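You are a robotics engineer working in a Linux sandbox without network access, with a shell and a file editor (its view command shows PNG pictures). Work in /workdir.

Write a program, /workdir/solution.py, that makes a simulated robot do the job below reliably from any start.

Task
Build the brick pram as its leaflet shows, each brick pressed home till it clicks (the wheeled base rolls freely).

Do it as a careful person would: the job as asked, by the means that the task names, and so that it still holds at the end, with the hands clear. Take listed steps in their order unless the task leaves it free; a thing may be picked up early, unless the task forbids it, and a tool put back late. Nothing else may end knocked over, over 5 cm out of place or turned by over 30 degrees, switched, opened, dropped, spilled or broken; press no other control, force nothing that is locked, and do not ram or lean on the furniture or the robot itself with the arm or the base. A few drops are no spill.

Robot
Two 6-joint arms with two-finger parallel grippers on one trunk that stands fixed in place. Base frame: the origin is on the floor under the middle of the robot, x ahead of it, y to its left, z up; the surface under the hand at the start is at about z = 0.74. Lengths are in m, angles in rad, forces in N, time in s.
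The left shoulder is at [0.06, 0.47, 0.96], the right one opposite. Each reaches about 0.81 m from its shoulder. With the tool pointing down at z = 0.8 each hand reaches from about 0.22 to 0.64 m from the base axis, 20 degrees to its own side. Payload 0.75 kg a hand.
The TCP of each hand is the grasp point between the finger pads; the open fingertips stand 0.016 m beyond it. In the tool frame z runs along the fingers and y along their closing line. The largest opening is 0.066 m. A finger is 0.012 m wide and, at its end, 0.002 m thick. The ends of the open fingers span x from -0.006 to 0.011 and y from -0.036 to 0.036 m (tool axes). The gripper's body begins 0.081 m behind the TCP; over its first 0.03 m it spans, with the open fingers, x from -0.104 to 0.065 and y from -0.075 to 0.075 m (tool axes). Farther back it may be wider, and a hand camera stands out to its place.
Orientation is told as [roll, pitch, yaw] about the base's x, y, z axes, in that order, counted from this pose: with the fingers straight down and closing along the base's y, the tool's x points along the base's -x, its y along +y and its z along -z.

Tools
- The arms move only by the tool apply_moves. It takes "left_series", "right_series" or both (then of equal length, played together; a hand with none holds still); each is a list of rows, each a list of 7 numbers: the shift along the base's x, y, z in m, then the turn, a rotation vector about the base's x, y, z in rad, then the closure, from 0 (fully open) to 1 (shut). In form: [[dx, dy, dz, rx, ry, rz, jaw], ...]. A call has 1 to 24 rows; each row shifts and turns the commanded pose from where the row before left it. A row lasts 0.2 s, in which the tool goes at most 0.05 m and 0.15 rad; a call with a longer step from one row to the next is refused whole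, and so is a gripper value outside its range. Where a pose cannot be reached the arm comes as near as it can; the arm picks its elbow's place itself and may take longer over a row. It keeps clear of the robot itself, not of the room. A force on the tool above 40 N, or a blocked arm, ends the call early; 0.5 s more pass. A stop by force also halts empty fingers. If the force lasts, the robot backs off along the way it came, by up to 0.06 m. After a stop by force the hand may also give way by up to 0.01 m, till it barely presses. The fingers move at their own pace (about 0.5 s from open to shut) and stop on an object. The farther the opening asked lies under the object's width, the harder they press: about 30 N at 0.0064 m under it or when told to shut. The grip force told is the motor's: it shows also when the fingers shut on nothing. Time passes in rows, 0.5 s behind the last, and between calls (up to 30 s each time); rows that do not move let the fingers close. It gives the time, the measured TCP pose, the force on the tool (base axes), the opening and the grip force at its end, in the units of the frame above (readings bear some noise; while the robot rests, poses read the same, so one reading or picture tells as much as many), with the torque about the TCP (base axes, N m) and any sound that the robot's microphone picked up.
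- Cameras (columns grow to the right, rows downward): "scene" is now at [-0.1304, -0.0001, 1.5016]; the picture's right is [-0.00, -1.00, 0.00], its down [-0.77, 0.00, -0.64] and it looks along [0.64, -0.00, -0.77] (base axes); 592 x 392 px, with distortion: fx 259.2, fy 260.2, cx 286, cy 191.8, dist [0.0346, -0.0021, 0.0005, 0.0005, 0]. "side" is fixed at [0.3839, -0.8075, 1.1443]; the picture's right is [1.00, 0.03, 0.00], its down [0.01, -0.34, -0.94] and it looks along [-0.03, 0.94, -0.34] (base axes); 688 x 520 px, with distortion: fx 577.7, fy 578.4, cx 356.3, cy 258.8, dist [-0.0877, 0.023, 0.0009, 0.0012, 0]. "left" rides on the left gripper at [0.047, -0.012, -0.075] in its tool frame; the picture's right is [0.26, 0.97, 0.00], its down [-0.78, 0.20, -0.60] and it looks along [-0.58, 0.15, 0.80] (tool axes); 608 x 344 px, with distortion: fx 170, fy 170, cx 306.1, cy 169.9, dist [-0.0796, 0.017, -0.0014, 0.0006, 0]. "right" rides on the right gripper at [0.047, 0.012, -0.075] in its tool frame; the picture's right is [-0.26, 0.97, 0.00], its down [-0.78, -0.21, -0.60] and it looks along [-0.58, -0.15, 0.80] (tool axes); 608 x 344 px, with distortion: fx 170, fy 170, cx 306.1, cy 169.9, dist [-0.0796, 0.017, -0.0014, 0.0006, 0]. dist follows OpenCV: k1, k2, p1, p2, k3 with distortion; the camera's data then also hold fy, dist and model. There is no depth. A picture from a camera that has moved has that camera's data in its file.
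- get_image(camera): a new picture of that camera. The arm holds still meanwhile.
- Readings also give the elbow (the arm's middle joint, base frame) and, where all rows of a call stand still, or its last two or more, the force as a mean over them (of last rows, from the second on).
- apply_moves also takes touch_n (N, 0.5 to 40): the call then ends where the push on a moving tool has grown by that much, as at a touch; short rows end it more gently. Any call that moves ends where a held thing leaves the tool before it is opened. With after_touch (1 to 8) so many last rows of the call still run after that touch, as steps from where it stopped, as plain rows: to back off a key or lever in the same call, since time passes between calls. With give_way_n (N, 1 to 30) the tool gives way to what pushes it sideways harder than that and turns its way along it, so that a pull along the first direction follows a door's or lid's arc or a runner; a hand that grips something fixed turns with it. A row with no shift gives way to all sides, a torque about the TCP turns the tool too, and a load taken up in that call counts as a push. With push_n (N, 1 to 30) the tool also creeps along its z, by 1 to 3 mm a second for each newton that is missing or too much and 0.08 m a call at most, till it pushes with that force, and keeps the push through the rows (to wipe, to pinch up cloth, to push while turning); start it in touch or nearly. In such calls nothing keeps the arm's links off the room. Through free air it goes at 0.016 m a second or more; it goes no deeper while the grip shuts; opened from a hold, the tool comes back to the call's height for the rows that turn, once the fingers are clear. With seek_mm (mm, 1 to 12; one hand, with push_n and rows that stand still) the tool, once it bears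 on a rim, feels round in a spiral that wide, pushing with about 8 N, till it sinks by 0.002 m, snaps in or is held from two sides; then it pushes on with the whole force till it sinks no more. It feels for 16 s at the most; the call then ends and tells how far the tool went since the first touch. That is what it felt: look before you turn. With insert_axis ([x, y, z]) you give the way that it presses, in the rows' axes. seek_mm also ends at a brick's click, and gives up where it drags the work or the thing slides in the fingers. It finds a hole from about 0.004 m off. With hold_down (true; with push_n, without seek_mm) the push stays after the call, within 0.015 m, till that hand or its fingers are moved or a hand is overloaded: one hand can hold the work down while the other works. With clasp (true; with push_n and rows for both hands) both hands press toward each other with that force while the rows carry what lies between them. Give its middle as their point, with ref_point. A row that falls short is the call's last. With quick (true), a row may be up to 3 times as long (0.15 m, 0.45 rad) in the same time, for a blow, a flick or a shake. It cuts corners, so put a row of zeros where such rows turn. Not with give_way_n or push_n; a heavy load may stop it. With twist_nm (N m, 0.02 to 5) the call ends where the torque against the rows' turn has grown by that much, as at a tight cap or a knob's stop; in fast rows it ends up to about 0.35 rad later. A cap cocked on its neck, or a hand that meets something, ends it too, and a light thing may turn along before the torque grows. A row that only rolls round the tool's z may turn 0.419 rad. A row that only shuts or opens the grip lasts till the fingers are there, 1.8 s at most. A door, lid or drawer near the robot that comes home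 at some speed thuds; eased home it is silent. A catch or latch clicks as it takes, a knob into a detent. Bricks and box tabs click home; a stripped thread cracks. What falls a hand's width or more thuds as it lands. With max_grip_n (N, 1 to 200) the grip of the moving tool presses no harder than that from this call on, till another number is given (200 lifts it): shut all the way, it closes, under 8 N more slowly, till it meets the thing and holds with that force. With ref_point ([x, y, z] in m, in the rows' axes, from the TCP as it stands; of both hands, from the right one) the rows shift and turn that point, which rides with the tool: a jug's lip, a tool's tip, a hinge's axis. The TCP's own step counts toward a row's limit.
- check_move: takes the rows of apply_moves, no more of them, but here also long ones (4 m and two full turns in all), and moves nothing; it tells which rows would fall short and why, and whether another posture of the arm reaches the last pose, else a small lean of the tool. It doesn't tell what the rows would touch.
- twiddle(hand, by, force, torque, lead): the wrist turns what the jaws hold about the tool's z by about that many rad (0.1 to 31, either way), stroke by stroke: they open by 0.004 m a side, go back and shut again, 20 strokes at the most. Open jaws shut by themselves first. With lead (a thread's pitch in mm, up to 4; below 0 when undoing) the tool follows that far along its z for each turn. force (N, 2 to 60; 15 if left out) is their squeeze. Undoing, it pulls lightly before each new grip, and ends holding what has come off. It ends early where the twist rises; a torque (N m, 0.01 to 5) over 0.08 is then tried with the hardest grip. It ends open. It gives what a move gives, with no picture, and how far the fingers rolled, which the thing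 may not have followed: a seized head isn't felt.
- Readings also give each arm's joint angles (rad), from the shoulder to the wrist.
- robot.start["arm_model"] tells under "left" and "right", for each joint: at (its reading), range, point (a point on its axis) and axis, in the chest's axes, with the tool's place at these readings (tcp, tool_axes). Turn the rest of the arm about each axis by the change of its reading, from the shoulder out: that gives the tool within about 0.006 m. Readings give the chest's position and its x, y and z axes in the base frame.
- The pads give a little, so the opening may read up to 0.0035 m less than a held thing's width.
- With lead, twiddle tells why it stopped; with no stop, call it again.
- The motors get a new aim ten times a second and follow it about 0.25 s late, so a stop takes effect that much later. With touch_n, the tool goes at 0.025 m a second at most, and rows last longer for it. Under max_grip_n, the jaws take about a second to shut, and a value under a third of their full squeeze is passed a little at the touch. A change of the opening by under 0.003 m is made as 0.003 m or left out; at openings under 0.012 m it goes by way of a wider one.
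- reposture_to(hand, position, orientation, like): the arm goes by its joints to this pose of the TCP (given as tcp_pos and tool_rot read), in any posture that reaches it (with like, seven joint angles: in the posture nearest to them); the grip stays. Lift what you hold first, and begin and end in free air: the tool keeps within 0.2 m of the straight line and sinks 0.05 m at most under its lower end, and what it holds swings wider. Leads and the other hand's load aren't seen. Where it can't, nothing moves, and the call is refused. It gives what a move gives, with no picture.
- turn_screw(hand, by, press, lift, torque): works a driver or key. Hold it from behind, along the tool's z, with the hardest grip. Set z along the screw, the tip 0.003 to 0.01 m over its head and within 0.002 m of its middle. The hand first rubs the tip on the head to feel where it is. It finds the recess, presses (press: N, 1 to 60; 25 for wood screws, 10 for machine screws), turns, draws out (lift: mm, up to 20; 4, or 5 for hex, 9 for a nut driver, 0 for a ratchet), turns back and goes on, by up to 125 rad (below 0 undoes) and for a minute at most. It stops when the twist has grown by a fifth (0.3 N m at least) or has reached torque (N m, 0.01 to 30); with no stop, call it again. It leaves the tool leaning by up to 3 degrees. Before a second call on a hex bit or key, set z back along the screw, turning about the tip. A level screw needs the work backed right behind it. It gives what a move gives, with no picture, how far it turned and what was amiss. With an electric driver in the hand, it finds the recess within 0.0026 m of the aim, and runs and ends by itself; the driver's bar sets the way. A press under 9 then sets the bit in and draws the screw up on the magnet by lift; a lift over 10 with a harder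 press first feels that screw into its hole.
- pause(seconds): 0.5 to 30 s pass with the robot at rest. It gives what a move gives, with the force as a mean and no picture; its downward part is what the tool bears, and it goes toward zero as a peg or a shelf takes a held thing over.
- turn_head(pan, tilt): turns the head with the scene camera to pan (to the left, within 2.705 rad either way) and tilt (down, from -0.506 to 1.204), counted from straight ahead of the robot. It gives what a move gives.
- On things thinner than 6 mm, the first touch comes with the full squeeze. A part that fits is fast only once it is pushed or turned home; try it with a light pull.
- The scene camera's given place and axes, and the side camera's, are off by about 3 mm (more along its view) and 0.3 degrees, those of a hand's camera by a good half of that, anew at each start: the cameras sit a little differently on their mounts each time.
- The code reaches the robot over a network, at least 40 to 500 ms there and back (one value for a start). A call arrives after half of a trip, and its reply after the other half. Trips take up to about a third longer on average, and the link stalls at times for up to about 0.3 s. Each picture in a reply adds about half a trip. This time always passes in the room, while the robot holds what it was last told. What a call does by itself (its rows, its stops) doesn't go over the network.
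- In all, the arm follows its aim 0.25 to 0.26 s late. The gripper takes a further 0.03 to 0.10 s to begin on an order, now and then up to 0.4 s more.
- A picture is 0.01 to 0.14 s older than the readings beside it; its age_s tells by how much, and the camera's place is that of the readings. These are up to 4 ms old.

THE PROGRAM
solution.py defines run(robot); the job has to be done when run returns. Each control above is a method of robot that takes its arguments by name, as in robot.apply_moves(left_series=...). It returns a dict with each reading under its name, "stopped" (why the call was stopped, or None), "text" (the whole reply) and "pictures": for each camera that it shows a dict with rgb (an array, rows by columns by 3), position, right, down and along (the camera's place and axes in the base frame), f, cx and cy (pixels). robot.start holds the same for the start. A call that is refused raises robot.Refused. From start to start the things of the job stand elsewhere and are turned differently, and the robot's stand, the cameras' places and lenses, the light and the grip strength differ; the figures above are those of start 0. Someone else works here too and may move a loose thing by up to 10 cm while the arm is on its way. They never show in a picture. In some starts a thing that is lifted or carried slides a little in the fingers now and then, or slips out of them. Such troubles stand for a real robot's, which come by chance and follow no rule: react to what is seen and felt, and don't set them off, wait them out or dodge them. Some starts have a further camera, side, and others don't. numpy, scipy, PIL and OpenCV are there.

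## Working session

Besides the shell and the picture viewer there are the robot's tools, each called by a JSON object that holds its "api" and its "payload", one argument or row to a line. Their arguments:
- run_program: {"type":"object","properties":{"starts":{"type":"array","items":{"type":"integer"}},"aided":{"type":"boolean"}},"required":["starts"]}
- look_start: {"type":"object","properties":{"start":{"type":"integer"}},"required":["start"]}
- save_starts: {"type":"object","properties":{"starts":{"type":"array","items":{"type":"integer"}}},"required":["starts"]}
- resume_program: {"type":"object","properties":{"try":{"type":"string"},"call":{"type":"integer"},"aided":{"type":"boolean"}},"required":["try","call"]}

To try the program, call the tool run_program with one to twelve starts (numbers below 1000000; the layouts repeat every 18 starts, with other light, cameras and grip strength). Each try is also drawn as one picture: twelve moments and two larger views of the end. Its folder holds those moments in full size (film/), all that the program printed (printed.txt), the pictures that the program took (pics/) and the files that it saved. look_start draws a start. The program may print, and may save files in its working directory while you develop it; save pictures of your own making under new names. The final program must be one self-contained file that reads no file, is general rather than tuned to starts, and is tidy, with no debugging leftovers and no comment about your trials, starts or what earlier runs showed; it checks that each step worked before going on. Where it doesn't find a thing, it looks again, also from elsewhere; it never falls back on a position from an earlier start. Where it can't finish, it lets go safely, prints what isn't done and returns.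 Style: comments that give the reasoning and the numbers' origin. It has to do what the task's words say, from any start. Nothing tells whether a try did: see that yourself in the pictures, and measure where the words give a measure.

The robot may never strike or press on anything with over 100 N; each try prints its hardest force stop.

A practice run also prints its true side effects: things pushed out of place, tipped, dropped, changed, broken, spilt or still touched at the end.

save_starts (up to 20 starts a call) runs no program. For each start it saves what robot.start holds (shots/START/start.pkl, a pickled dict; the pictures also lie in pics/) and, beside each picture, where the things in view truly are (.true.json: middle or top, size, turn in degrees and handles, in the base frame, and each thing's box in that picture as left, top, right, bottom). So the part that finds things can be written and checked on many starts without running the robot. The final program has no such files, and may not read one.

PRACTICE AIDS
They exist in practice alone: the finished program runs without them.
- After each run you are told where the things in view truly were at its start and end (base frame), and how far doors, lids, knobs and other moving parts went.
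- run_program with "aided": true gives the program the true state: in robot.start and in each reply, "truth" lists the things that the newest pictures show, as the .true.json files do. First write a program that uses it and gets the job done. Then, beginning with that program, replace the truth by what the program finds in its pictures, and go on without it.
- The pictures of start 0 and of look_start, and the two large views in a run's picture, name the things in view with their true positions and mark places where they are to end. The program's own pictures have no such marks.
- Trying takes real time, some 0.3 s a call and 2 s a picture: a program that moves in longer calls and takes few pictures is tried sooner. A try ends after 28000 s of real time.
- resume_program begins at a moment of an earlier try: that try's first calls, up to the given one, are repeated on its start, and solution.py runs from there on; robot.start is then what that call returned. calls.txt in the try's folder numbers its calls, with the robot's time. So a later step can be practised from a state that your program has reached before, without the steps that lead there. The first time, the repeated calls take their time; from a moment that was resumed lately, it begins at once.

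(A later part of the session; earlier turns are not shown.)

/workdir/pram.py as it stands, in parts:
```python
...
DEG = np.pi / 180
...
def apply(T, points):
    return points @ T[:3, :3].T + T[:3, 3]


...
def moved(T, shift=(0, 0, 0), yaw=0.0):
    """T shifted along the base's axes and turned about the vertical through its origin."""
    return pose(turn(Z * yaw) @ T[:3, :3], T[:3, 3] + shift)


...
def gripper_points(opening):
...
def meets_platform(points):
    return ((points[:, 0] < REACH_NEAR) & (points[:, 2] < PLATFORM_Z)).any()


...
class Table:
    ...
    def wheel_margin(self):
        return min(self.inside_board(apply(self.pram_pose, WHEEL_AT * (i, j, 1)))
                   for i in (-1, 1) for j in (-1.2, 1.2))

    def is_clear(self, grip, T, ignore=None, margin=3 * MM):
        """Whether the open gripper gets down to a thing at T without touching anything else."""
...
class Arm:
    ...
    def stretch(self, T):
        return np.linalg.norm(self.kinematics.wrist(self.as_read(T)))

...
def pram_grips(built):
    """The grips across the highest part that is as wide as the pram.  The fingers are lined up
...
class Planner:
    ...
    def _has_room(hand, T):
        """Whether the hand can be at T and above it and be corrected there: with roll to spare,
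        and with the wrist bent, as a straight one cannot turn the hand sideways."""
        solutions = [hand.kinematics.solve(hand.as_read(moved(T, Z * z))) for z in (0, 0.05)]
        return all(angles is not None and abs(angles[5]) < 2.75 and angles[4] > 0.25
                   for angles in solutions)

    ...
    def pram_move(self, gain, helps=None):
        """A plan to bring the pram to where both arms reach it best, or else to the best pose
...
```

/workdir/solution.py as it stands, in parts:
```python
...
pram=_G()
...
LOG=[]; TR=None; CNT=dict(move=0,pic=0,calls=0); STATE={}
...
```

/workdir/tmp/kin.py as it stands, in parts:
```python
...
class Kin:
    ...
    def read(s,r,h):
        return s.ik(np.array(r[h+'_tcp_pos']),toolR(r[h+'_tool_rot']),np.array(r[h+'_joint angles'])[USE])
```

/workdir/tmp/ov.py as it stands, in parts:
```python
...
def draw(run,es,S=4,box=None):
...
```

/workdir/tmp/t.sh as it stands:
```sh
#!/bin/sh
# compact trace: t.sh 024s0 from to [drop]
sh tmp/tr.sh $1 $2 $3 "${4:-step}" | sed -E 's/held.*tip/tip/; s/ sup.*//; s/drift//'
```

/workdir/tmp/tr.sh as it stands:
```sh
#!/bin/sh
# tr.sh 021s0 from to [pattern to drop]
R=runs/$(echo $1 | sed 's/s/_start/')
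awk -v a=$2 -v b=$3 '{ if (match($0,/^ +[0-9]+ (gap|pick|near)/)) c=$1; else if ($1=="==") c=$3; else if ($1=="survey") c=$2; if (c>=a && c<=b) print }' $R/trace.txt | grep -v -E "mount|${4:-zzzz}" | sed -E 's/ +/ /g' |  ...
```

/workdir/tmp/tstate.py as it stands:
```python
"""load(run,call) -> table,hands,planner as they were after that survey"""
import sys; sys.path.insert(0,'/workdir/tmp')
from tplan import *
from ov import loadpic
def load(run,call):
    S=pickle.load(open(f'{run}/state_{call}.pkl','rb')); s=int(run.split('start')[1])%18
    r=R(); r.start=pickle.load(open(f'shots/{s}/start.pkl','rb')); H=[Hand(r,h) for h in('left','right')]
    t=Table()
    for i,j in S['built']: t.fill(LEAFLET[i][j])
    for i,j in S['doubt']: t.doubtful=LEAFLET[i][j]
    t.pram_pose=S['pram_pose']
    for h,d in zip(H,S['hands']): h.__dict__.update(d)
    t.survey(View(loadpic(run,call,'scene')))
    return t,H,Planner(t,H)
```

```bash
cd /workdir; cat > tmp/rpush.py <<'EOF'
import re,glob,sys
for R in sys.argv[1:]:
  for f in sorted(glob.glob('runs/%s_start*/trace.txt'%R)):
    t=open(f).read()
    for b in t.split('== call ')[1:]:
        h=b.split('\n')[0]
        m=re.match(r'(\d+) real \S+ (\w)\w+ (.*?) -> \[\s*40\.\s+(\S+)\s+38.4\s*\] tilt (\S+) camside \[\s*\S+\s+(\S+?)\s*\] stretch (\d+)',h)
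        if not m: continue
        o=[]
        for l in b.split('\n'):
            p=re.match(r'\s+push (\S+) read (\S+) drift (\S+) (\S+) (\S+)',l)
            if p: o.append('%s/%s(%s,%s,%s)'%p.groups())
            elif 'click' in l: o.append('*')
            elif 'pop' in l: o.append('POP')
        if o: print(f[5:8],f[14:16],m[1],m[2],'rev' if 'base' in m[3] else 'fit',m[4],'t'+m[5],m[6],m[7],' '.join(o[-7:]))
EOF
python3 tmp/rpush.py 041 042 | grep rev; echo; python3 tmp/rpush.py 041 042 | grep fit
```

```text
041 36 678 r rev -24. t-26 -0.9 523 * 4/11.3(1.0,-0.5,-0.4) 6.5/10.8(0.6,-0.6,-0.5) 8.5/0.7(-2.3,-4.5,-16.4)
041 36 794 l rev 24. t12 -1. 509 4/10.4(-0.1,0.1,-0.2) 6.5/9.3(-0.3,0.6,-0.3) 8.5/10.9(-0.5,0.7,-0.4)
041 36 862 l rev 24. t12 -1. 516 4/7.6(-0.8,-0.3,-0.1) * 6.5/9.5(-1.2,-0.8,-0.4) 8.5/2.8(-4.0,4.1,-14.8)
041 39 798 r rev -24. t-26 -0.9 534 4/8.0(0.9,0.1,0.2) 6.5/7.2(0.9,0.0,0.2) 8.5/10.0(-0.1,-0.2,-0.0)
041 40 750 l rev 24. t12 -1. 537 * 4/5.0(0.1,1.1,-0.2) 6.5/5.9(-1.9,4.0,-8.4) 8.5/2.2(-1.8,4.2,-18.3)
041 43 1083 l rev 24. t12 -1. 546 * 4/12.6(0.9,0.1,-0.3) 6.5/8.3(0.8,0.1,-0.1) 8.5/11.1(0.3,0.1,-0.2)
041 45 691 r rev -24. t-26 -0.9 568 4/10.6(1.1,-0.5,-0.6) 6.5/11.4(0.7,-0.7,-0.6) 8.5/14.1(0.2,-1.1,-0.7)
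041 49 1689 l rev 24. t12 -1. 549 * 4/2.7(-1.2,2.2,-7.2) 6.5/3.0(-2.2,3.1,-17.4) 8.5/16.0(2.8,3.3,-19.3)
042 19 652 l rev 24. t12 -1. 524 4/6.9(0.6,0.4,-0.1) 6.5/8.3(1.1,1.1,-0.3) 8.5/3.4(-2.0,2.9,-8.6)
042 19 684 l rev 24. t-26 0.9 523 4/8.3(0.2,0.1,-0.1) 6.5/12.9(1.0,0.3,-0.2) 8.5/1.9(-2.9,3.4,-13.7)
042 19 717 r rev 24. t-26 -0.9 525 4/12.6(1.2,0.3,-0.4) 6.5/13.9(-0.0,-0.0,-0.5) 8.5/1.7(-3.9,-4.7,-16.7)
042 19 763 r rev 24. t12 -1. 541 4/10.0(0.1,0.1,-0.1) 6.5/11.2(0.6,-0.1,-0.4) 8.5/16.0(0.6,-0.1,-0.5)
042 24 879 l rev 24. t-26 0.9 523 * 4/10.3(1.0,0.5,-0.2) 6.5/1.3(-1.3,3.6,-12.5) 8.5/2.5(-3.6,5.2,-28.6)
042 26 671 r rev -24. t12 1. 514 4/12.8(0.7,0.8,-0.3) * 6.5/10.5(-0.0,0.2,-0.3) 8.5/1.7(-2.8,-2.6,-11.2)
042 26 746 r rev 24. t12 1. 536 * 4/8.0(-0.5,0.6,-0.2) 6.5/10.5(-0.1,0.7,-0.4) 8.5/2.5(-3.3,-3.3,-15.8)
042 28 711 r rev -24. t-26 -0.9 538 * 4/11.2(0.9,-0.1,-0.0) 6.5/3.3(-3.5,-5.6,-18.0) 8.5/1.8(-4.5,-6.7,-39.1)
042 30 744 r rev -24. t-26 -0.9 524 * 4/7.8(0.2,-0.3,-0.2) 6.5/10.7(0.4,-0.5,-0.6) 8.5/13.6(0.4,-0.6,-0.7)
042 32 875 l rev 24. t-26 0.9 571 * 4/4.2(-1.2,1.4,-5.8) 6.5/2.7(-3.4,4.1,-18.4) 8.5/3.2(-5.3,6.2,-40.4)
042 34 748 r rev -24. t12 1. 552 4/10.2(0.4,-0.6,-0.7) * 6.5/12.3(1.3,-0.5,-0.6) 8.5/4.4(-3.1,-5.6,-17.3)
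042 34 781 r rev -24. t12 -1. 542 4/5.1(0.8,-0.5,-0.6) 6.5/9.2(0.9,-0.6,-0.8) 8.5/14.9(0.9,-0.5,-0.9)
042 35 703 l rev -24. t-26 0.9 521 * 4/11.0(0.0,-0.0,-0.0) 6.5/11.5(0.3,0.1,-0.0) 8.5/11.9(-0.5,-0.0,0.0)
042 38 761 r rev -24. t12 1. 552 * 4/9.4(-0.5,-0.1,-0.8) 6.5/3.1(-2.4,-3.0,-13.1) 8.5/1.6(-3.9,-5.4,-29.2)

041 36 638 r fit -24. t12 1. 551 3/5.9(-0.4,0.1,-1.7) * 5.5/9.1(-0.6,0.1,-2.8) * POP
041 36 706 l fit 24. t12 -1. 517 3/4.0(-0.3,0.2,-0.5) 5.5/4.7(-0.6,0.2,-1.8)
041 36 828 l fit 24. t12 -1. 510 3/7.7(0.2,-0.0,-0.0) 5.5/8.0(0.5,-0.0,-0.1)
041 39 745 r fit -24. t-26 -0.9 542 3/4.5(-0.2,-0.2,-0.9) 5.5/6.6(-1.2,-1.0,-2.6)
041 39 825 l fit 24. t-26 0.9 529 3/5.7(-0.4,0.0,-0.9) * 5.5/6.9(-0.9,0.1,-3.4)
041 40 672 r fit -24. t12 1. 541 3/6.0(-1.8,1.0,-1.6) * 5.5/8.7(-2.3,0.8,-4.1)
041 40 708 l fit 24. t12 -1. 533 3/5.0(-0.6,0.2,-1.8) 5.5/9.6(-0.1,0.3,-2.8)
041 43 897 r fit -24. t12 1. 534 3/4.8(-0.7,-0.1,-1.1) * 5.5/11.2(-0.7,-0.3,-2.5)
041 43 1019 l fit 24. t12 -1. 532 3/4.5(0.0,0.3,-1.2) 5.5/10.1(-0.9,0.0,-2.5)
041 45 650 r fit -24. t-26 -0.9 561 3/6.5(0.4,-0.0,-0.1) 5.5/9.6(-0.0,-0.1,-2.5)
041 45 722 l fit 24. t-26 0.9 570 3/5.0(-0.3,0.1,-0.5) * 5.5/9.3(-0.7,-0.1,-3.0)
041 49 1462 r fit -24. t12 1. 527 3/6.2(-0.1,0.0,-0.4) * 5.5/7.2(-0.9,-0.0,-2.8)
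041 49 1575 l fit 24. t-26 0.9 537 3/5.8(0.2,0.1,-0.6) 5.5/8.7(0.2,0.1,-1.1)
041 51 637 r fit -24. t-26 -0.9 528 3/4.1(-1.8,0.2,-1.5) * 5.5/9.1(-2.9,0.3,-3.1)
041 51 689 l fit 24. t12 -1. 545 3/4.9(-0.1,0.2,-2.3) 5.5/12.3(0.8,0.3,-2.3) *
042 19 610 l fit 24. t12 -1. 528 3/8.1(-1.2,-0.2,-1.3) 5.5/6.1(-0.8,-0.0,-3.6)
042 24 819 l fit 24. t12 -1. 554 3/8.4(-1.0,0.1,-2.8) 5.5/14.0(-0.0,0.1,-3.0)
042 26 629 r fit -24. t12 1. 525 3/3.9(-0.9,0.6,-1.2) 5.5/5.0(-1.5,0.5,-2.8)
042 26 696 l fit 24. t12 -1. 535 3/6.5(-0.4,0.2,-1.2) 5.5/7.8(-0.2,0.1,-2.0)
042 28 651 r fit -24. t-26 -0.9 531 3/5.4(-0.2,-0.4,-1.2) 5.5/9.8(-0.9,-0.3,-2.8)
042 30 683 r fit -24. t-26 -0.9 534 3/6.5(-0.8,0.1,-2.2) * 5.5/9.2(0.3,0.1,-3.1)
042 30 775 l fit 24. t-26 0.9 530 3/5.4(-0.1,0.2,-1.0) 5.5/11.7(-0.4,0.3,-2.0) *
042 32 826 l fit 24. t-26 0.9 571 3/5.1(-0.7,-0.1,-1.5) * 5.5/11.7(-0.3,-0.4,-2.0) POP
042 34 615 l fit 24. t12 -1. 509 3/4.8(-0.6,-0.3,-1.9) * 5.5/10.8(-0.5,0.0,-3.6)
042 34 673 r fit -24. t-26 -0.9 529 3/8.9(0.2,-0.1,-1.1) 5.5/4.3(0.5,-0.2,-2.6)
042 35 588 l fit 24. t12 -1. 523 3/5.9(-0.2,0.0,-1.1) * 5.5/9.0(-1.7,0.3,-3.0)
042 35 656 r fit -24. t-26 -0.9 539 3/7.4(-0.8,-0.0,-1.3) 5.5/11.7(-1.0,-0.4,-2.9)
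042 38 686 r fit -24. t12 1. 546 3/5.2(-0.0,0.0,-0.2) 5.5/5.1(0.2,-0.2,-0.6)
```

```bash
cd /workdir; sh tmp/t.sh 042s23 28 165 'step|urge|mount' | cut -c1-150
```

```text
 survey 32 14 / 14 [392.19 -0. ]
== call 32 real 55s: left blue 2x4 -> [32. 0. 0.] tilt 20 camside [ 0. -0.9] stretch 538
 33 near entry 12.6 level True lean [0. 0. 0.] bias [0. 0. 0.]
 38 pick 0.08 -1.54 20.80 -0.42 0.03 -0.27 lean 0.1 2.6
 41 pick -0.98 -0.44 0.23 0.20 0.55 -0.14 lean 0.1 2.6
 46 gap -4.00 -20.31 23.42 -0.17 -1.26 1.86 load -1.7 tip -0.0 0.0
 48 gap 0.30 -0.01 18.21 0.09 0.65 -0.36 load -0.0 tip -0.0 -0.0
 50 gap -0.90 0.77 9.67 -0.62 0.99 0.56 load 1.7 tip -0.0 0.0
 55 gap 0.47 1.71 9.32 -0.00 -0.55 0.18 load 0.8 tip -0.0 0.0
 line_up -> True
 sink 4.4 swing 0.0
 60 gap -1.19 3.87 4.99 1.35 0.20 0.09 load 4.7 tip 0.1 -0.1
 touch -> False
 64 gap -0.67 4.58 8.44 0.76 0.01 0.04 load -1.2 tip 0.1 -0.1
 lift -> True
 67 gap 0.29 0.90 6.96 -1.33 -0.22 0.33 load -2.4 tip 0.0 -0.0
 72 gap 0.30 2.74 6.31 0.19 -0.84 0.36 load -0.0 tip 0.0 0.0
 line_up -> True
 sink 1.4 swing 0.0
 77 gap 0.65 3.06 5.09 0.33 -0.75 0.37 load 3.5 tip -0.0 0.1
 79 gap 0.55 3.16 4.63 0.43 -0.77 0.58 load 5.9 tip -0.0 0.0
 81 gap 0.52 1.22 4.50 -0.66 -0.73 0.26 load 6.2 tip -0.1 0.0
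 83 gap 0.31 -0.26 4.20 -0.10 -0.31 0.07 load 2.7 tip -0.1 -0.1
 slide -> True
 push 12.0 read 17.1  -0.6 -0.1 -0.7
 85 gap 0.50 -0.42 4.14 -0.28 -0.35 -0.01 load 17.1 tip -0.2 0.1
 push 17.6 read 22.2  -0.8 -0.1 -0.8
 87 gap 0.54 -0.36 4.28 -0.08 -0.06 0.14 load 22.4 tip -0.1 -0.0
 push 23.2 read 29.6  -1.3 0.1 -0.8
 89 gap 0.63 -0.42 4.10 -0.09 0.17 0.18 load 30.1 tip -0.1 -0.1
 push 28.799999999999997 read 33.0  -2.4 0.0 -2.2
 91 gap 0.90 -0.37 3.54 -0.19 0.78 -0.17 load 33.9 tip -0.0 -0.2
 press -> False
 95 gap 2.27 -0.96 6.95 -1.08 0.47 -0.43 load -2.3 tip -0.1 0.0
 lift -> True
 100 gap 0.48 1.95 7.38 0.16 0.51 0.44 load -0.7 tip -0.0 0.0
 line_up -> True
 sink 2.0 swing 0.0
 104 gap -0.51 3.28 4.24 0.48 0.58 0.63 load 4.8 tip 0.1 0.1
 106 gap -0.50 2.16 4.05 0.01 0.56 0.48 load 4.0 tip 0.2 0.1
 108 gap -0.16 -0.21 3.26 0.18 0.45 -0.14 load 6.4 tip 0.2 0.0
 slide -> True
 push 12.0 read 16.7  -1.2 0.0 -0.8
 110 gap 0.00 -0.21 2.84 0.15 0.34 -0.27 load 15.6 tip 0.2 0.2
 !! 111 apply_moves ['heard: click']
 push 17.6 read 21.9  -2.9 0.2 -3.8
 112 gap -0.03 -0.15 -0.20 0.14 0.20 -0.11 load 22.4 tip 0.1 0.1
 press -> True
 survey 119 13 / 13 [362.11 -1.46]
== call 119 real 290s: left wheeled base -> None tilt 30 camside [0.9 0. ] stretch 533
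 122 near entry 10.0 level False lean [0.96 0.36 0.02] bias [-4.49 1.45 0.71]
 125 pick 0.60 0.16 18.03 -0.30 -0.30 0.45 lean 1.0 0.4
 129 pick 0.54 0.92 15.16 0.23 0.04 0.63 lean 1.0 0.4
 131 pick -0.64 0.19 14.02 -0.03 0.65 0.43 lean 1.0 0.4
 136 pick -1.00 0.29 14.38 -0.31 1.11 1.36 lean 1.0 0.4
 138 pick 0.22 0.28 14.24 -0.19 0.58 1.63 lean 1.0 0.4
 sink 7.7 swing 0.0
 140 pick -0.79 0.98 11.39 -0.02 0.75 2.08 lean 1.0 0.4
 142 pick 0.10 1.13 13.87 0.00 -0.12 0.06 lean 1.0 0.4
 146 pick 0.02 0.11 14.25 -0.26 -0.09 -0.12 lean 1.0 0.4
 150 pick -0.70 0.28 14.72 -0.64 -0.12 1.36 lean 1.0 0.4
 152 pick -0.67 0.11 13.98 -0.21 0.32 -0.08 lean 1.0 0.4
 154 pick 0.39 0.01 15.11 -0.35 -0.15 0.61 lean 1.0 0.4
 sink 8.6 swing 0.0
 156 pick -0.85 0.96 11.08 -0.40 -0.01 1.34 lean 1.0 0.4
 158 pick -0.18 0.14 13.36 -0.00 0.36 0.15 lean 1.0 0.4
 162 pick 0.12 0.81 12.69 0.30 0.06 0.58 lean 1.0 0.4
```

```bash
cd /workdir; rm -f tmp/a.png; python3 tmp/ov.py runs/042_start23 138 140 154 156; sh tmp/t.sh 042s23 165 330 'step|urge|mount' | grep -A1 -E 'sink|==' | grep -v -E 'sink|--' | cut -c1-150; grep mount runs/042_start23/trace.txt
```

```text
 176 pick -1.45 0.97 11.82 0.69 -0.44 1.70 lean 1.0 0.4
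 190 pick 1.07 -1.11 15.41 -0.54 -0.88 -0.02 lean 1.0 0.4
 209 pick -0.58 0.52 11.33 0.03 2.82 0.23 lean 1.0 0.4
 219 pick -1.08 0.66 11.54 0.24 -0.27 0.18 lean 1.0 0.4
== call 229 real 518s: right wheeled base -> None tilt 30 camside [0.9 0. ] stretch 536
 231 near entry 10.0 level False lean [1.81 0.38 0. ] bias [-4.87 3.46 0.42]
 241 pick 0.46 0.39 10.83 -0.66 -0.97 -0.49 lean 1.8 0.4
 247 pick 0.00 0.97 11.34 0.61 0.28 0.73 lean 1.8 0.4
 253 pick -0.37 0.42 11.44 0.43 -0.34 0.09 lean 1.8 0.4
 257 pick -1.55 0.25 10.80 -0.30 0.30 0.64 lean 1.8 0.4
 264 pick 0.48 0.64 11.22 0.13 0.44 0.24 lean 1.8 0.4
 268 pick -1.02 0.69 10.83 -0.16 -0.04 1.18 lean 1.8 0.4
== call 277 real 596s: left wheeled base -> None tilt 20 camside [0.9 0. ] stretch 546
 279 near entry 10.0 level False lean [0.96 0.36 0.02] bias [-6.31 -4.12 1.77]
 300 pick -2.06 1.27 11.23 -0.14 -0.47 0.90 lean 1.0 0.4
 312 pick -0.55 0.46 11.25 -0.07 -0.58 -0.19 lean 1.0 0.4
 321 pick -1.12 0.93 11.43 0.01 -0.86 1.22 lean 1.0 0.4
   mount right   0.40  -0.35   0.49   0.00  -0.02  -0.01
   mount right   0.40  -0.36   0.39   0.01  -0.02  -0.02
   mount right   0.42  -0.34   0.36   0.00  -0.02  -0.01
   mount right   0.33  -0.42   1.07   0.01  -0.02  -0.01
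   mount right   0.30  -0.35   1.28  -0.01  -0.01   0.01
   mount left  -0.31   0.24   0.45  -0.04  -0.02   0.09
   mount left  -0.34   0.23   0.50  -0.05  -0.02   0.10
   mount left  -0.32   0.25   0.46  -0.05  -0.01   0.11
   mount left  -0.40   0.24   0.60  -0.03  -0.02   0.09
   mount left  -0.44   0.23   0.99  -0.01  -0.01   0.05
   mount left  -0.44   0.23   1.01  -0.02  -0.00   0.05
   mount left  -0.51   0.25   1.29  -0.01  -0.00   0.05
   mount right   0.39  -0.37   0.47   0.01  -0.01  -0.01
   mount right   0.35  -0.42   0.96   0.01  -0.01  -0.03
```

View /workdir/tmp/a.png

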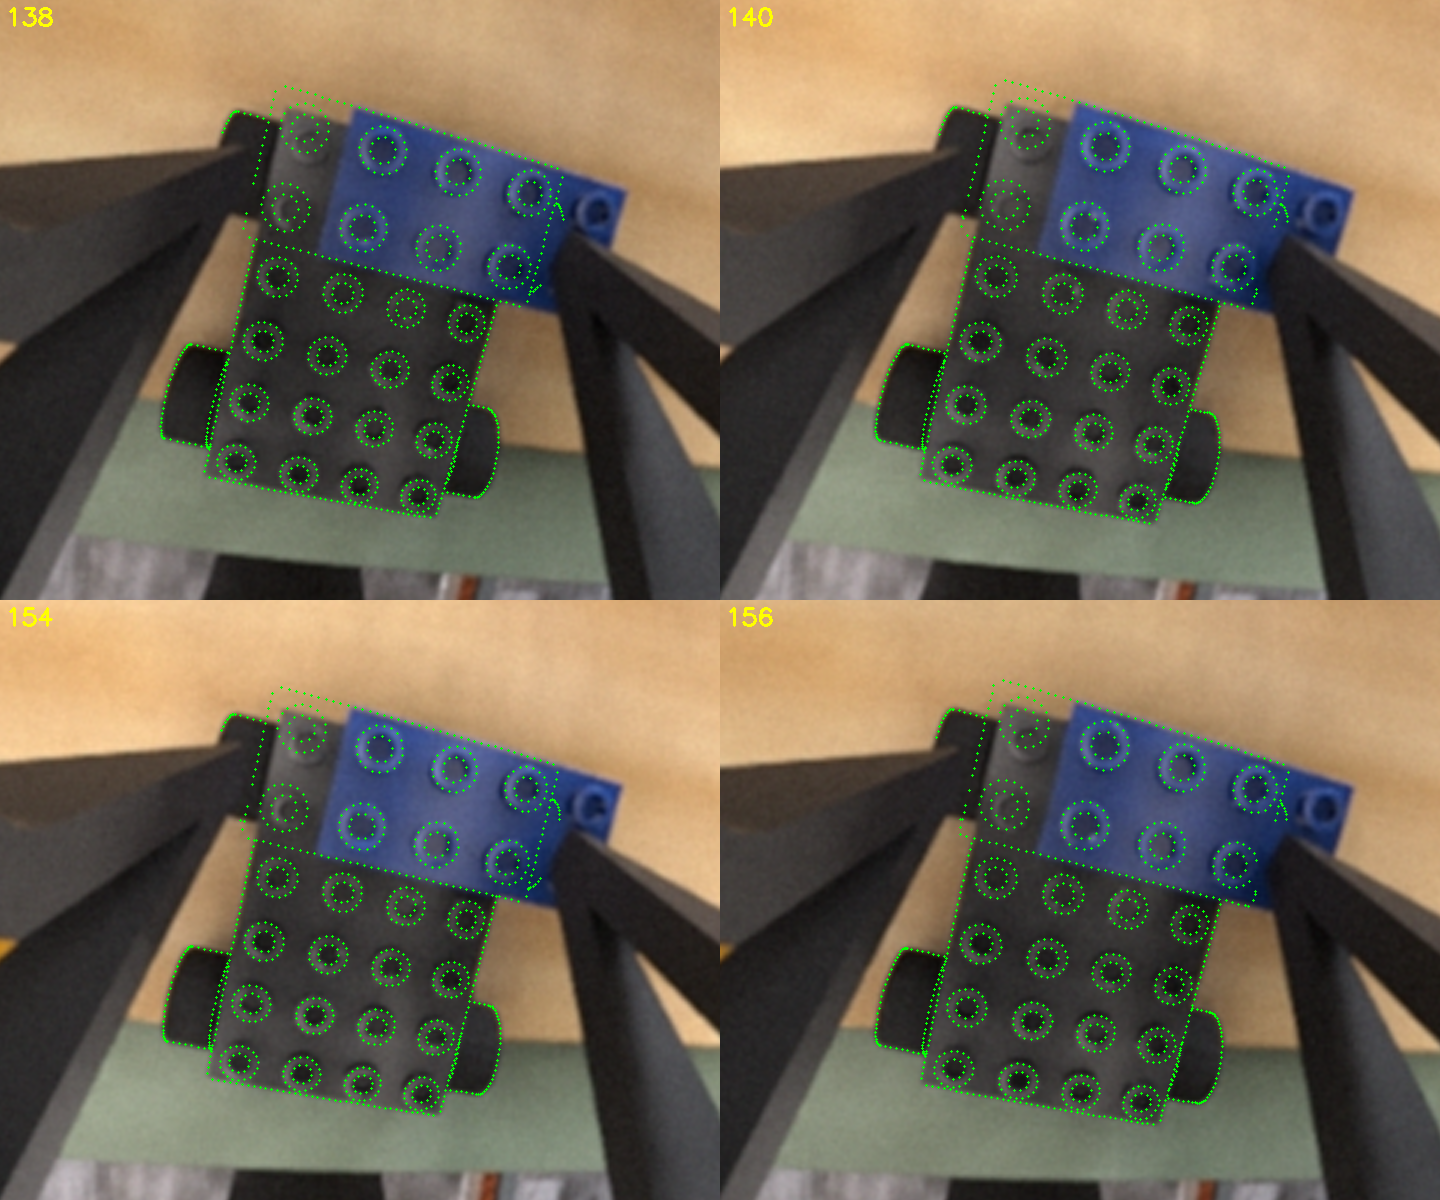

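```bash
cd /workdir; rm -f tmp/a.png; python3 - <<'EOF'
import sys; sys.path.insert(0,'/workdir/tmp')
from ov import *
run='runs/042_start23'; LOG=pickle.load(open(run+'/log.pkl','rb'))[0]
ims=[]
for c in (46,48,50,112):
    es=[e for k,e in LOG if k=='loc' and e['call']==c and e['key']=='pram']
    for e in es: print(c,'sup %.2f'%e['sup'],'guess',(e['guess'][:3,3]*1e3).round(1),'T',(e['T'][:3,3]*1e3).round(1))
    ims.append(draw(run,es,3))
cv2.imwrite('tmp/a.png',np.vstack([np.hstack(ims[:2]),np.hstack(ims[2:])]))
EOF
grep ' gap ' runs/042_start23/trace.txt | head -30 | sed -E 's/.*([0-9]+) gap.*sup/\1/' | awk '{printf "%s ",$3}'
```

```text
46 sup 0.88 guess [393.6  21.  781. ] T [394.4  22.9 781.7]
46 sup 0.50 guess [392.2  -0.  781. ] T [392.6   7.4 779.8]
48 sup 0.78 guess [392.2  -0.  781. ] T [ 3.914e+02 -3.000e-01  7.808e+02]
50 sup 0.81 guess [ 3.914e+02 -3.000e-01  7.810e+02] T [ 3.922e+02 -2.000e-01  7.810e+02]
112 sup 0.81 guess [375.8   1.7 781.1] T [374.2   1.8 781.3]
0.50 0.78 0.81 0.83 0.78 0.78 0.84 0.79 0.81 0.82 0.81 0.83 0.82 0.82 0.82 0.84 0.84 0.84 0.80 0.82 0.84 0.85 0.81 
```

View /workdir/tmp/a.png

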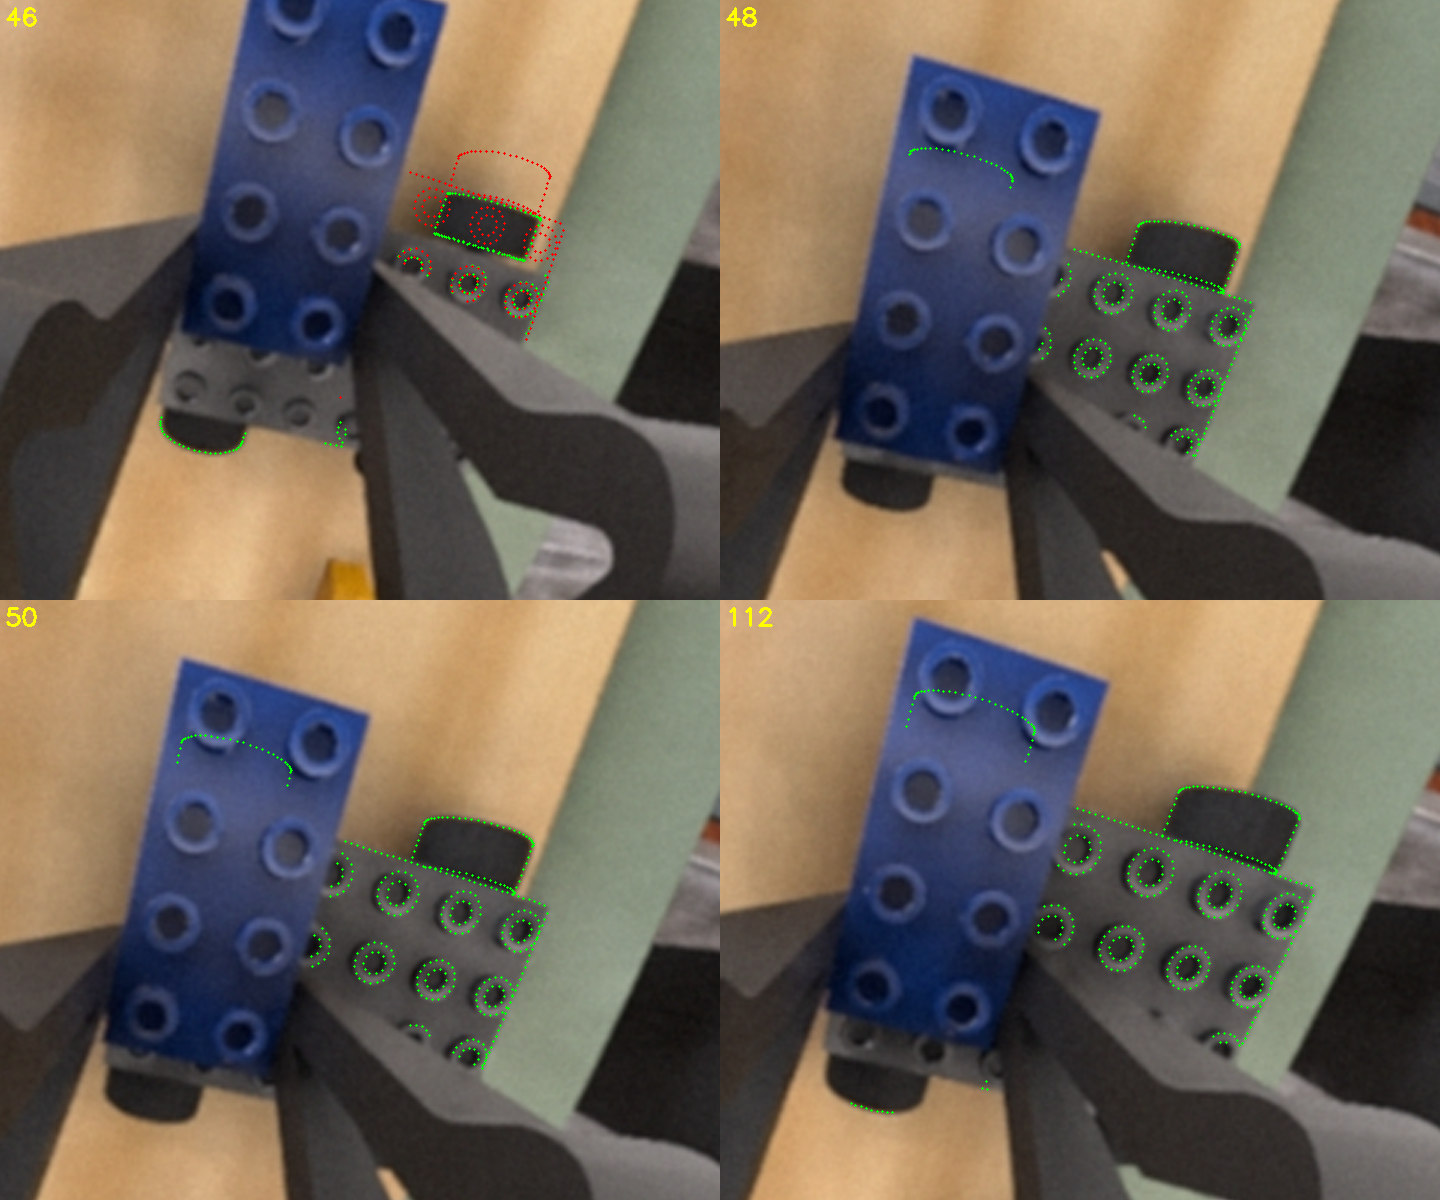

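```bash
cd /workdir; rm -f tmp/a.png; python3 - <<'EOF'
import sys; sys.path.insert(0,'/workdir/tmp')
from ov import *
run='runs/042_start23'; LOG=pickle.load(open(run+'/log.pkl','rb'))[0]
ims=[]
for c in (34,38,41,44):
    es=[e for k,e in LOG if k=='loc' and e['call']==c and e['key'] not in('pram','fingers')]
    for e in es: print(c,e['key'],'sup %.2f'%e['sup'],'guess',(e['guess'][:3,3]*1e3).round(1),'T',(e['T'][:3,3]*1e3).round(1),'up %.2f'%e['T'][2,2])
    if es: ims.append(draw(run,sorted(es,key=lambda e:-e['sup'])[:1],3,(240,300) if 0 else None))
cv2.imwrite('tmp/a.png',np.vstack([np.hstack(ims[:2]),np.hstack(ims[2:])]))
EOF
grep -E '^ +[0-9]+ gap ' runs/042_start23/trace.txt | head -8 | cut -c1-170
```

```text
34 blue 2x4 sup 0.07 guess [482.6 146.7 749. ] T [482.1 147.5 748.5] up 1.00
34 blue 2x4 sup 0.21 guess [482.6 134.7 749. ] T [484.5 132.7 748.8] up 1.00
34 blue 2x4 sup 0.06 guess [482.6 158.7 749. ] T [482.4 153.6 751. ] up 1.00
34 blue 2x4 sup 0.09 guess [470.6 146.7 749. ] T [480.4 148.  748.3] up 1.00
34 blue 2x4 sup 0.15 guess [470.6 134.7 749. ] T [482.6 132.2 747. ] up 1.00
34 blue 2x4 sup 0.06 guess [470.6 158.7 749. ] T [465.7 152.3 750.8] up 1.00
34 blue 2x4 sup 0.11 guess [494.6 146.7 749. ] T [483.3 141.5 751.6] up 1.00
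34 blue 2x4 sup 0.38 guess [494.6 134.7 749. ] T [486.8 122.2 752. ] up 1.00
34 blue 2x4 sup 0.00 guess [494.6 158.7 749. ] T [506.2 167.3 752.6] up 1.00
38 blue 2x4 sup 0.62 guess [482.6 131.3 749. ] T [484.3 131.1 748.7] up 1.00
41 blue 2x4 sup 0.61 guess [484.3 131.1 749. ] T [485.2 130.9 748.5] up 1.00
44 blue 2x4 sup 0.56 guess [484.3 131.1 780.5] T [484.4 130.6 781.3] up 1.00
    46 gap   -4.00 -20.31  23.42  -0.17  -1.26   1.86 load -1.7  held  -0.19  -1.94   0.57  -1.37   1.54   0.35  tip -0.0 0.0  sup 0.63 0.50
    48 gap    0.30  -0.01  18.21   0.09   0.65  -0.36 load -0.0  held  -0.41  -2.00   0.38  -1.48   2.01   0.24  tip -0.0 -0.0  sup 0.46 0.78
    50 gap   -0.90   0.77   9.67  -0.62   0.99   0.56 load  1.7  held  -0.91  -2.33   0.29  -2.32   3.07   0.55  tip -0.0 0.0  sup 0.52 0.81
    55 gap    0.47   1.71   9.32  -0.00  -0.55   0.18 load  0.8  held  -0.74  -2.18   0.35  -1.94   2.77   0.40  tip -0.0 0.0  sup 0.58 0.83
    60 gap   -1.19   3.87   4.99   1.35   0.20   0.09 load  4.7  held  -0.88  -1.78   0.75  -1.02   3.09   0.28  tip 0.1 -0.1  sup 0.57 0.78
    64 gap   -0.67   4.58   8.44   0.76   0.01   0.04 load -1.2  held  -0.86  -2.04   0.59  -1.74   3.00   0.23  tip 0.1 -0.1  sup 0.54 0.78
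    67 gap    0.29   0.90   6.96  -1.33  -0.22   0.33 load -2.4  held  -0.83  -2.57   0.20  -3.05   2.87   0.30  tip 0.0 -0.0  sup 0.58 0.84
    72 gap    0.30   2.74   6.31   0.19  -0.84   0.36 load -0.0  held  -0.87  -2.12   0.52  -2.01   2.94   0.27  tip 0.0 0.0  sup 0.59 0.79
```

View /workdir/tmp/a.png

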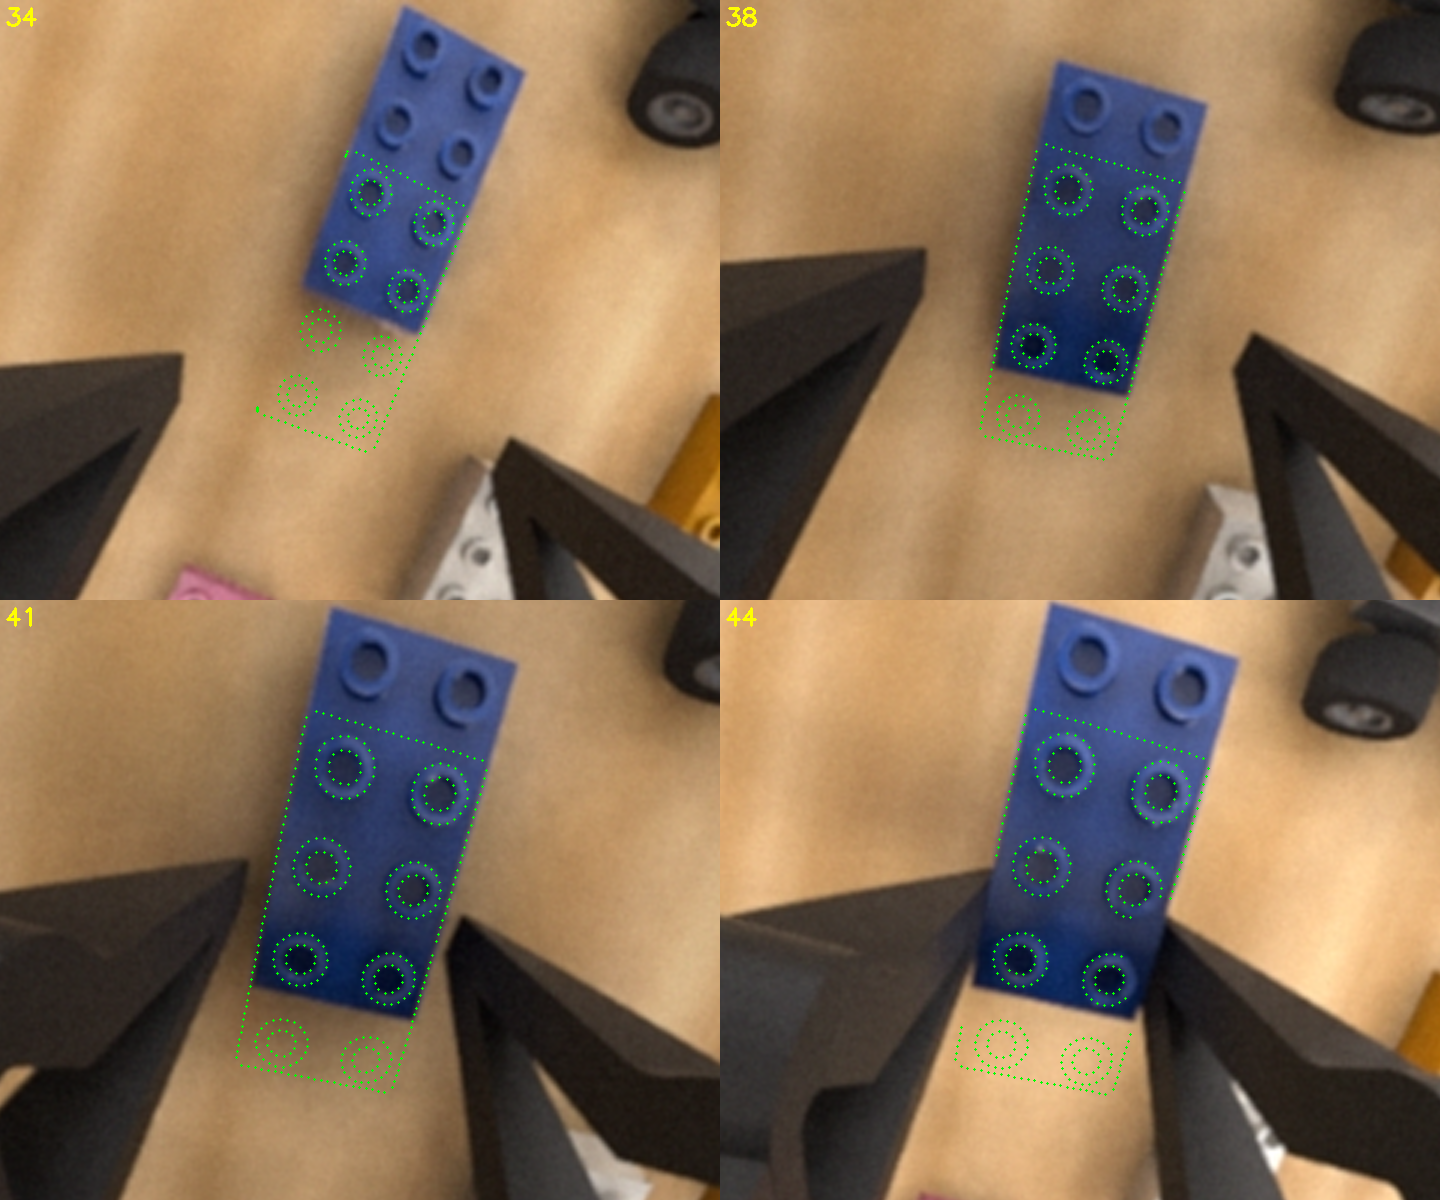

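```bash
cd /workdir; grep survey runs/042_start34/trace.txt | tail -22 | tr '\n' ' '; echo; grep survey runs/042_start19/trace.txt | tail -13 | tr '\n' ' '; cat > tmp/x.py <<'EOF'
import sys,glob; sys.path.insert(0,'/workdir/tmp')
from tstate import *
import pram; pram.print=lambda *a:None
for run,c in [('runs/042_start34',812),('runs/042_start34',944),('runs/042_start19',796),('runs/042_start19',869)]:
    t,H,P=load(run,c); T=t.pram_pose
    print('\n',run,c,T[:2,3].round(3),'board',t.board.min(0),'margin %.3f'%t.wheel_margin(),'move',P.pram_move(0.07) is not None)
    for h in H:
        for g in pram_grips(t.built):
            pts=apply(T@g.tool,gripper_points(g.opening))
            print(h.side[0],round(g.tilt/DEG),'%+.0f'%(T@g.tool)[0,0],'s%.0f'%(h.stretch(moved(T@g.tool,Z*0.015))*1e3),'P'*bool(meets_platform(pts)),'C'*t.is_clear(g,T,t.pram),'R'*P._has_room(h,T@g.tool),end=' | ')
EOF
python3 tmp/x.py
```

```text
  survey 563 5 / 5 [360.02  17.98]   survey 615 4 / 4 [363.31  18.75]   survey 673 3 / 3 [359.94  18.5 ]   survey 719 3 / 3 [356.63  18.16]   survey 748 3 / 3 [356.63  18.16]   survey 781 3 / 3 [217.28   7.01]   survey 812 2 / 2 [217.28   7.01]   survey 843 2 / 2 [217.28   7.01]   survey 878 2 / 2 [216.76   8.02]   survey 909 2 / 2 [218.73   8.5 ]   survey 944 2 / 2 [218.36   7.39]   survey 981 2 / 2 [218.36   7.39]   survey 1017 2 / 2 [217.9    6.75]   survey 1049 2 / 2 [217.85   8.69]   survey 1085 2 / 2 [216.81   8.22]   survey 1120 2 / 2 [216.94   7.08]   survey 1149 2 / 2 [219.48   8.67]   survey 1172 2 / 2 [379.5  -29.84]   survey 1211 2 / 2 [374.58 -26.91]   survey 1241 1 / 1 [374.58 -30.53]   survey 1309 1 / 1 [423.57 -30.91]   survey 1349 0 / 1 [419.77 -31.4 ] 
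  survey 556 5 / 5 [342.29 -12.78]   survey 610 4 / 4 [348.99 -12.  ]   survey 652 4 / 4 [341.   -13.11]   survey 684 4 / 4 [394.35  -6.4 ]   survey 717 4 / 4 [337.28 -17.1 ]   survey 745 4 / 4 [216.42 -25.68]   survey 763 4 / 4 [216.31 -25.58]   survey 796 3 / 3 [216.31 -25.58]   survey 833 3 / 3 [218.79 -24.95]   survey 869 3 / 3 [218.17 -23.98]   survey 907 3 / 3 [216.82 -26.07]   survey 941 3 / 3 [216.4  -24.87]   survey 977 3 / 3 [218.12 -23.99] 
 runs/042_start34 812 [0.217 0.007] board [ 0.284 -0.312] margin -0.103 move False
l 20 -1 s514 P  R | l 10 -1 s504 P  R | l 30 -1 s524 P  R | l 0 -1 s495 P  R | l 36 -1 s529 P  R | l 42 -1 s535 P  R | l 20 +1 s480 P  R | l 10 +1 s486 P  R | l 30 +1 s475 P  R | l 0 +1 s494 P  R | l 36 +1 s473 P  R | l 42 +1 s472 P  R | r 20 -1 s519 P  R | r 10 -1 s507 P  R | r 30 -1 s531 P  R | r 0 -1 s496 P  R | r 36 -1 s538 P  R | r 42 -1 s545 P  R | r 20 +1 s479 P  R | r 10 +1 s486 P  R | r 30 +1 s475 P  R | r 0 +1 s495 P  R | r 36 +1 s473 P  R | r 42 +1 s472 P  R | 
 runs/042_start34 944 [0.218 0.007] board [ 0.284 -0.312] margin -0.102 move False
l 20 -1 s501 P  R | l 10 -1 s493 P  R | l 30 -1 s511 P  R | l 0 -1 s485 P  R | l 36 -1 s517 P  R | l 42 -1 s522 P  R | l 20 +1 s473 P  R | l 10 +1 s477 P  R | l 30 +1 s470 P  R | l 0 +1 s483 P  R | l 36 +1 s469 P  R | l 42 +1 s469 P  R | r 20 -1 s519 P  R | r 10 -1 s508 P  R | r 30 -1 s532 P  R | r 0 -1 s497 P  R | r 36 -1 s539 P  R | r 42 -1 s546 P  R | r 20 +1 s480 P  R | r 10 +1 s487 P  R | r 30 +1 s475 P  R | r 0 +1 s495 P  R | r 36 +1 s473 P  R | r 42 +1 s472 P  R | 
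 runs/042_start19 796 [ 0.216 -0.026] board [ 0.275 -0.413] margin -0.102 move False
l 20 -1 s538 P  R | l 10 -1 s530 P  R | l 30 -1 s546 P  R | l 0 -1 s523 P  R | l 36 -1 s551 P  R | l 42 -1 s557 P  R | l 20 +1 s512 P  R | l 10 +1 s516 P  R | l 30 +1 s509 P  R | l 0 +1 s521 P  R | l 36 +1 s508 P  R | l 42 +1 s508 P  R | r 20 -1 s493 P  R | r 10 -1 s480 P  R | r 30 -1 s507 P  R | r 0 -1 s468 P  R | r 36 -1 s514 P  R | r 42 -1 s522 P  R | r 20 +1 s446 P  R | r 10 +1 s455 P  R | r 30 +1 s440 P  R | r 0 +1 s466 P  R | r 36 +1 s437 P  R | r 42 +1 s435 P  R | 
 runs/042_start19 869 [ 0.218 -0.024] board [ 0.275 -0.414] margin -0.101 move False
l 20 -1 s536 P  R | l 10 -1 s529 P  R | l 30 -1 s545 P  R | l 0 -1 s522 P  R | l 36 -1 s550 P  R | l 42 -1 s555 P  R | l 20 +1 s512 P  R | l 10 +1 s516 P  R | l 30 +1 s510 P  R | l 0 +1 s521 P  R | l 36 +1 s509 P  R | l 42 +1 s509 P  R | r 20 -1 s494 P  R | r 10 -1 s480 P  R | r 30 -1 s508 P  R | r 0 -1 s467 P  R | r 36 -1 s516 P  R | r 42 -1 s524 P  R | r 20 +1 s445 P  R | r 10 +1 s454 P  R | r 30 +1 s438 P  R | r 0 +1 s465 P  R | r 36 +1 s435 P  R | r 42 +1 s432 P  R | 
```

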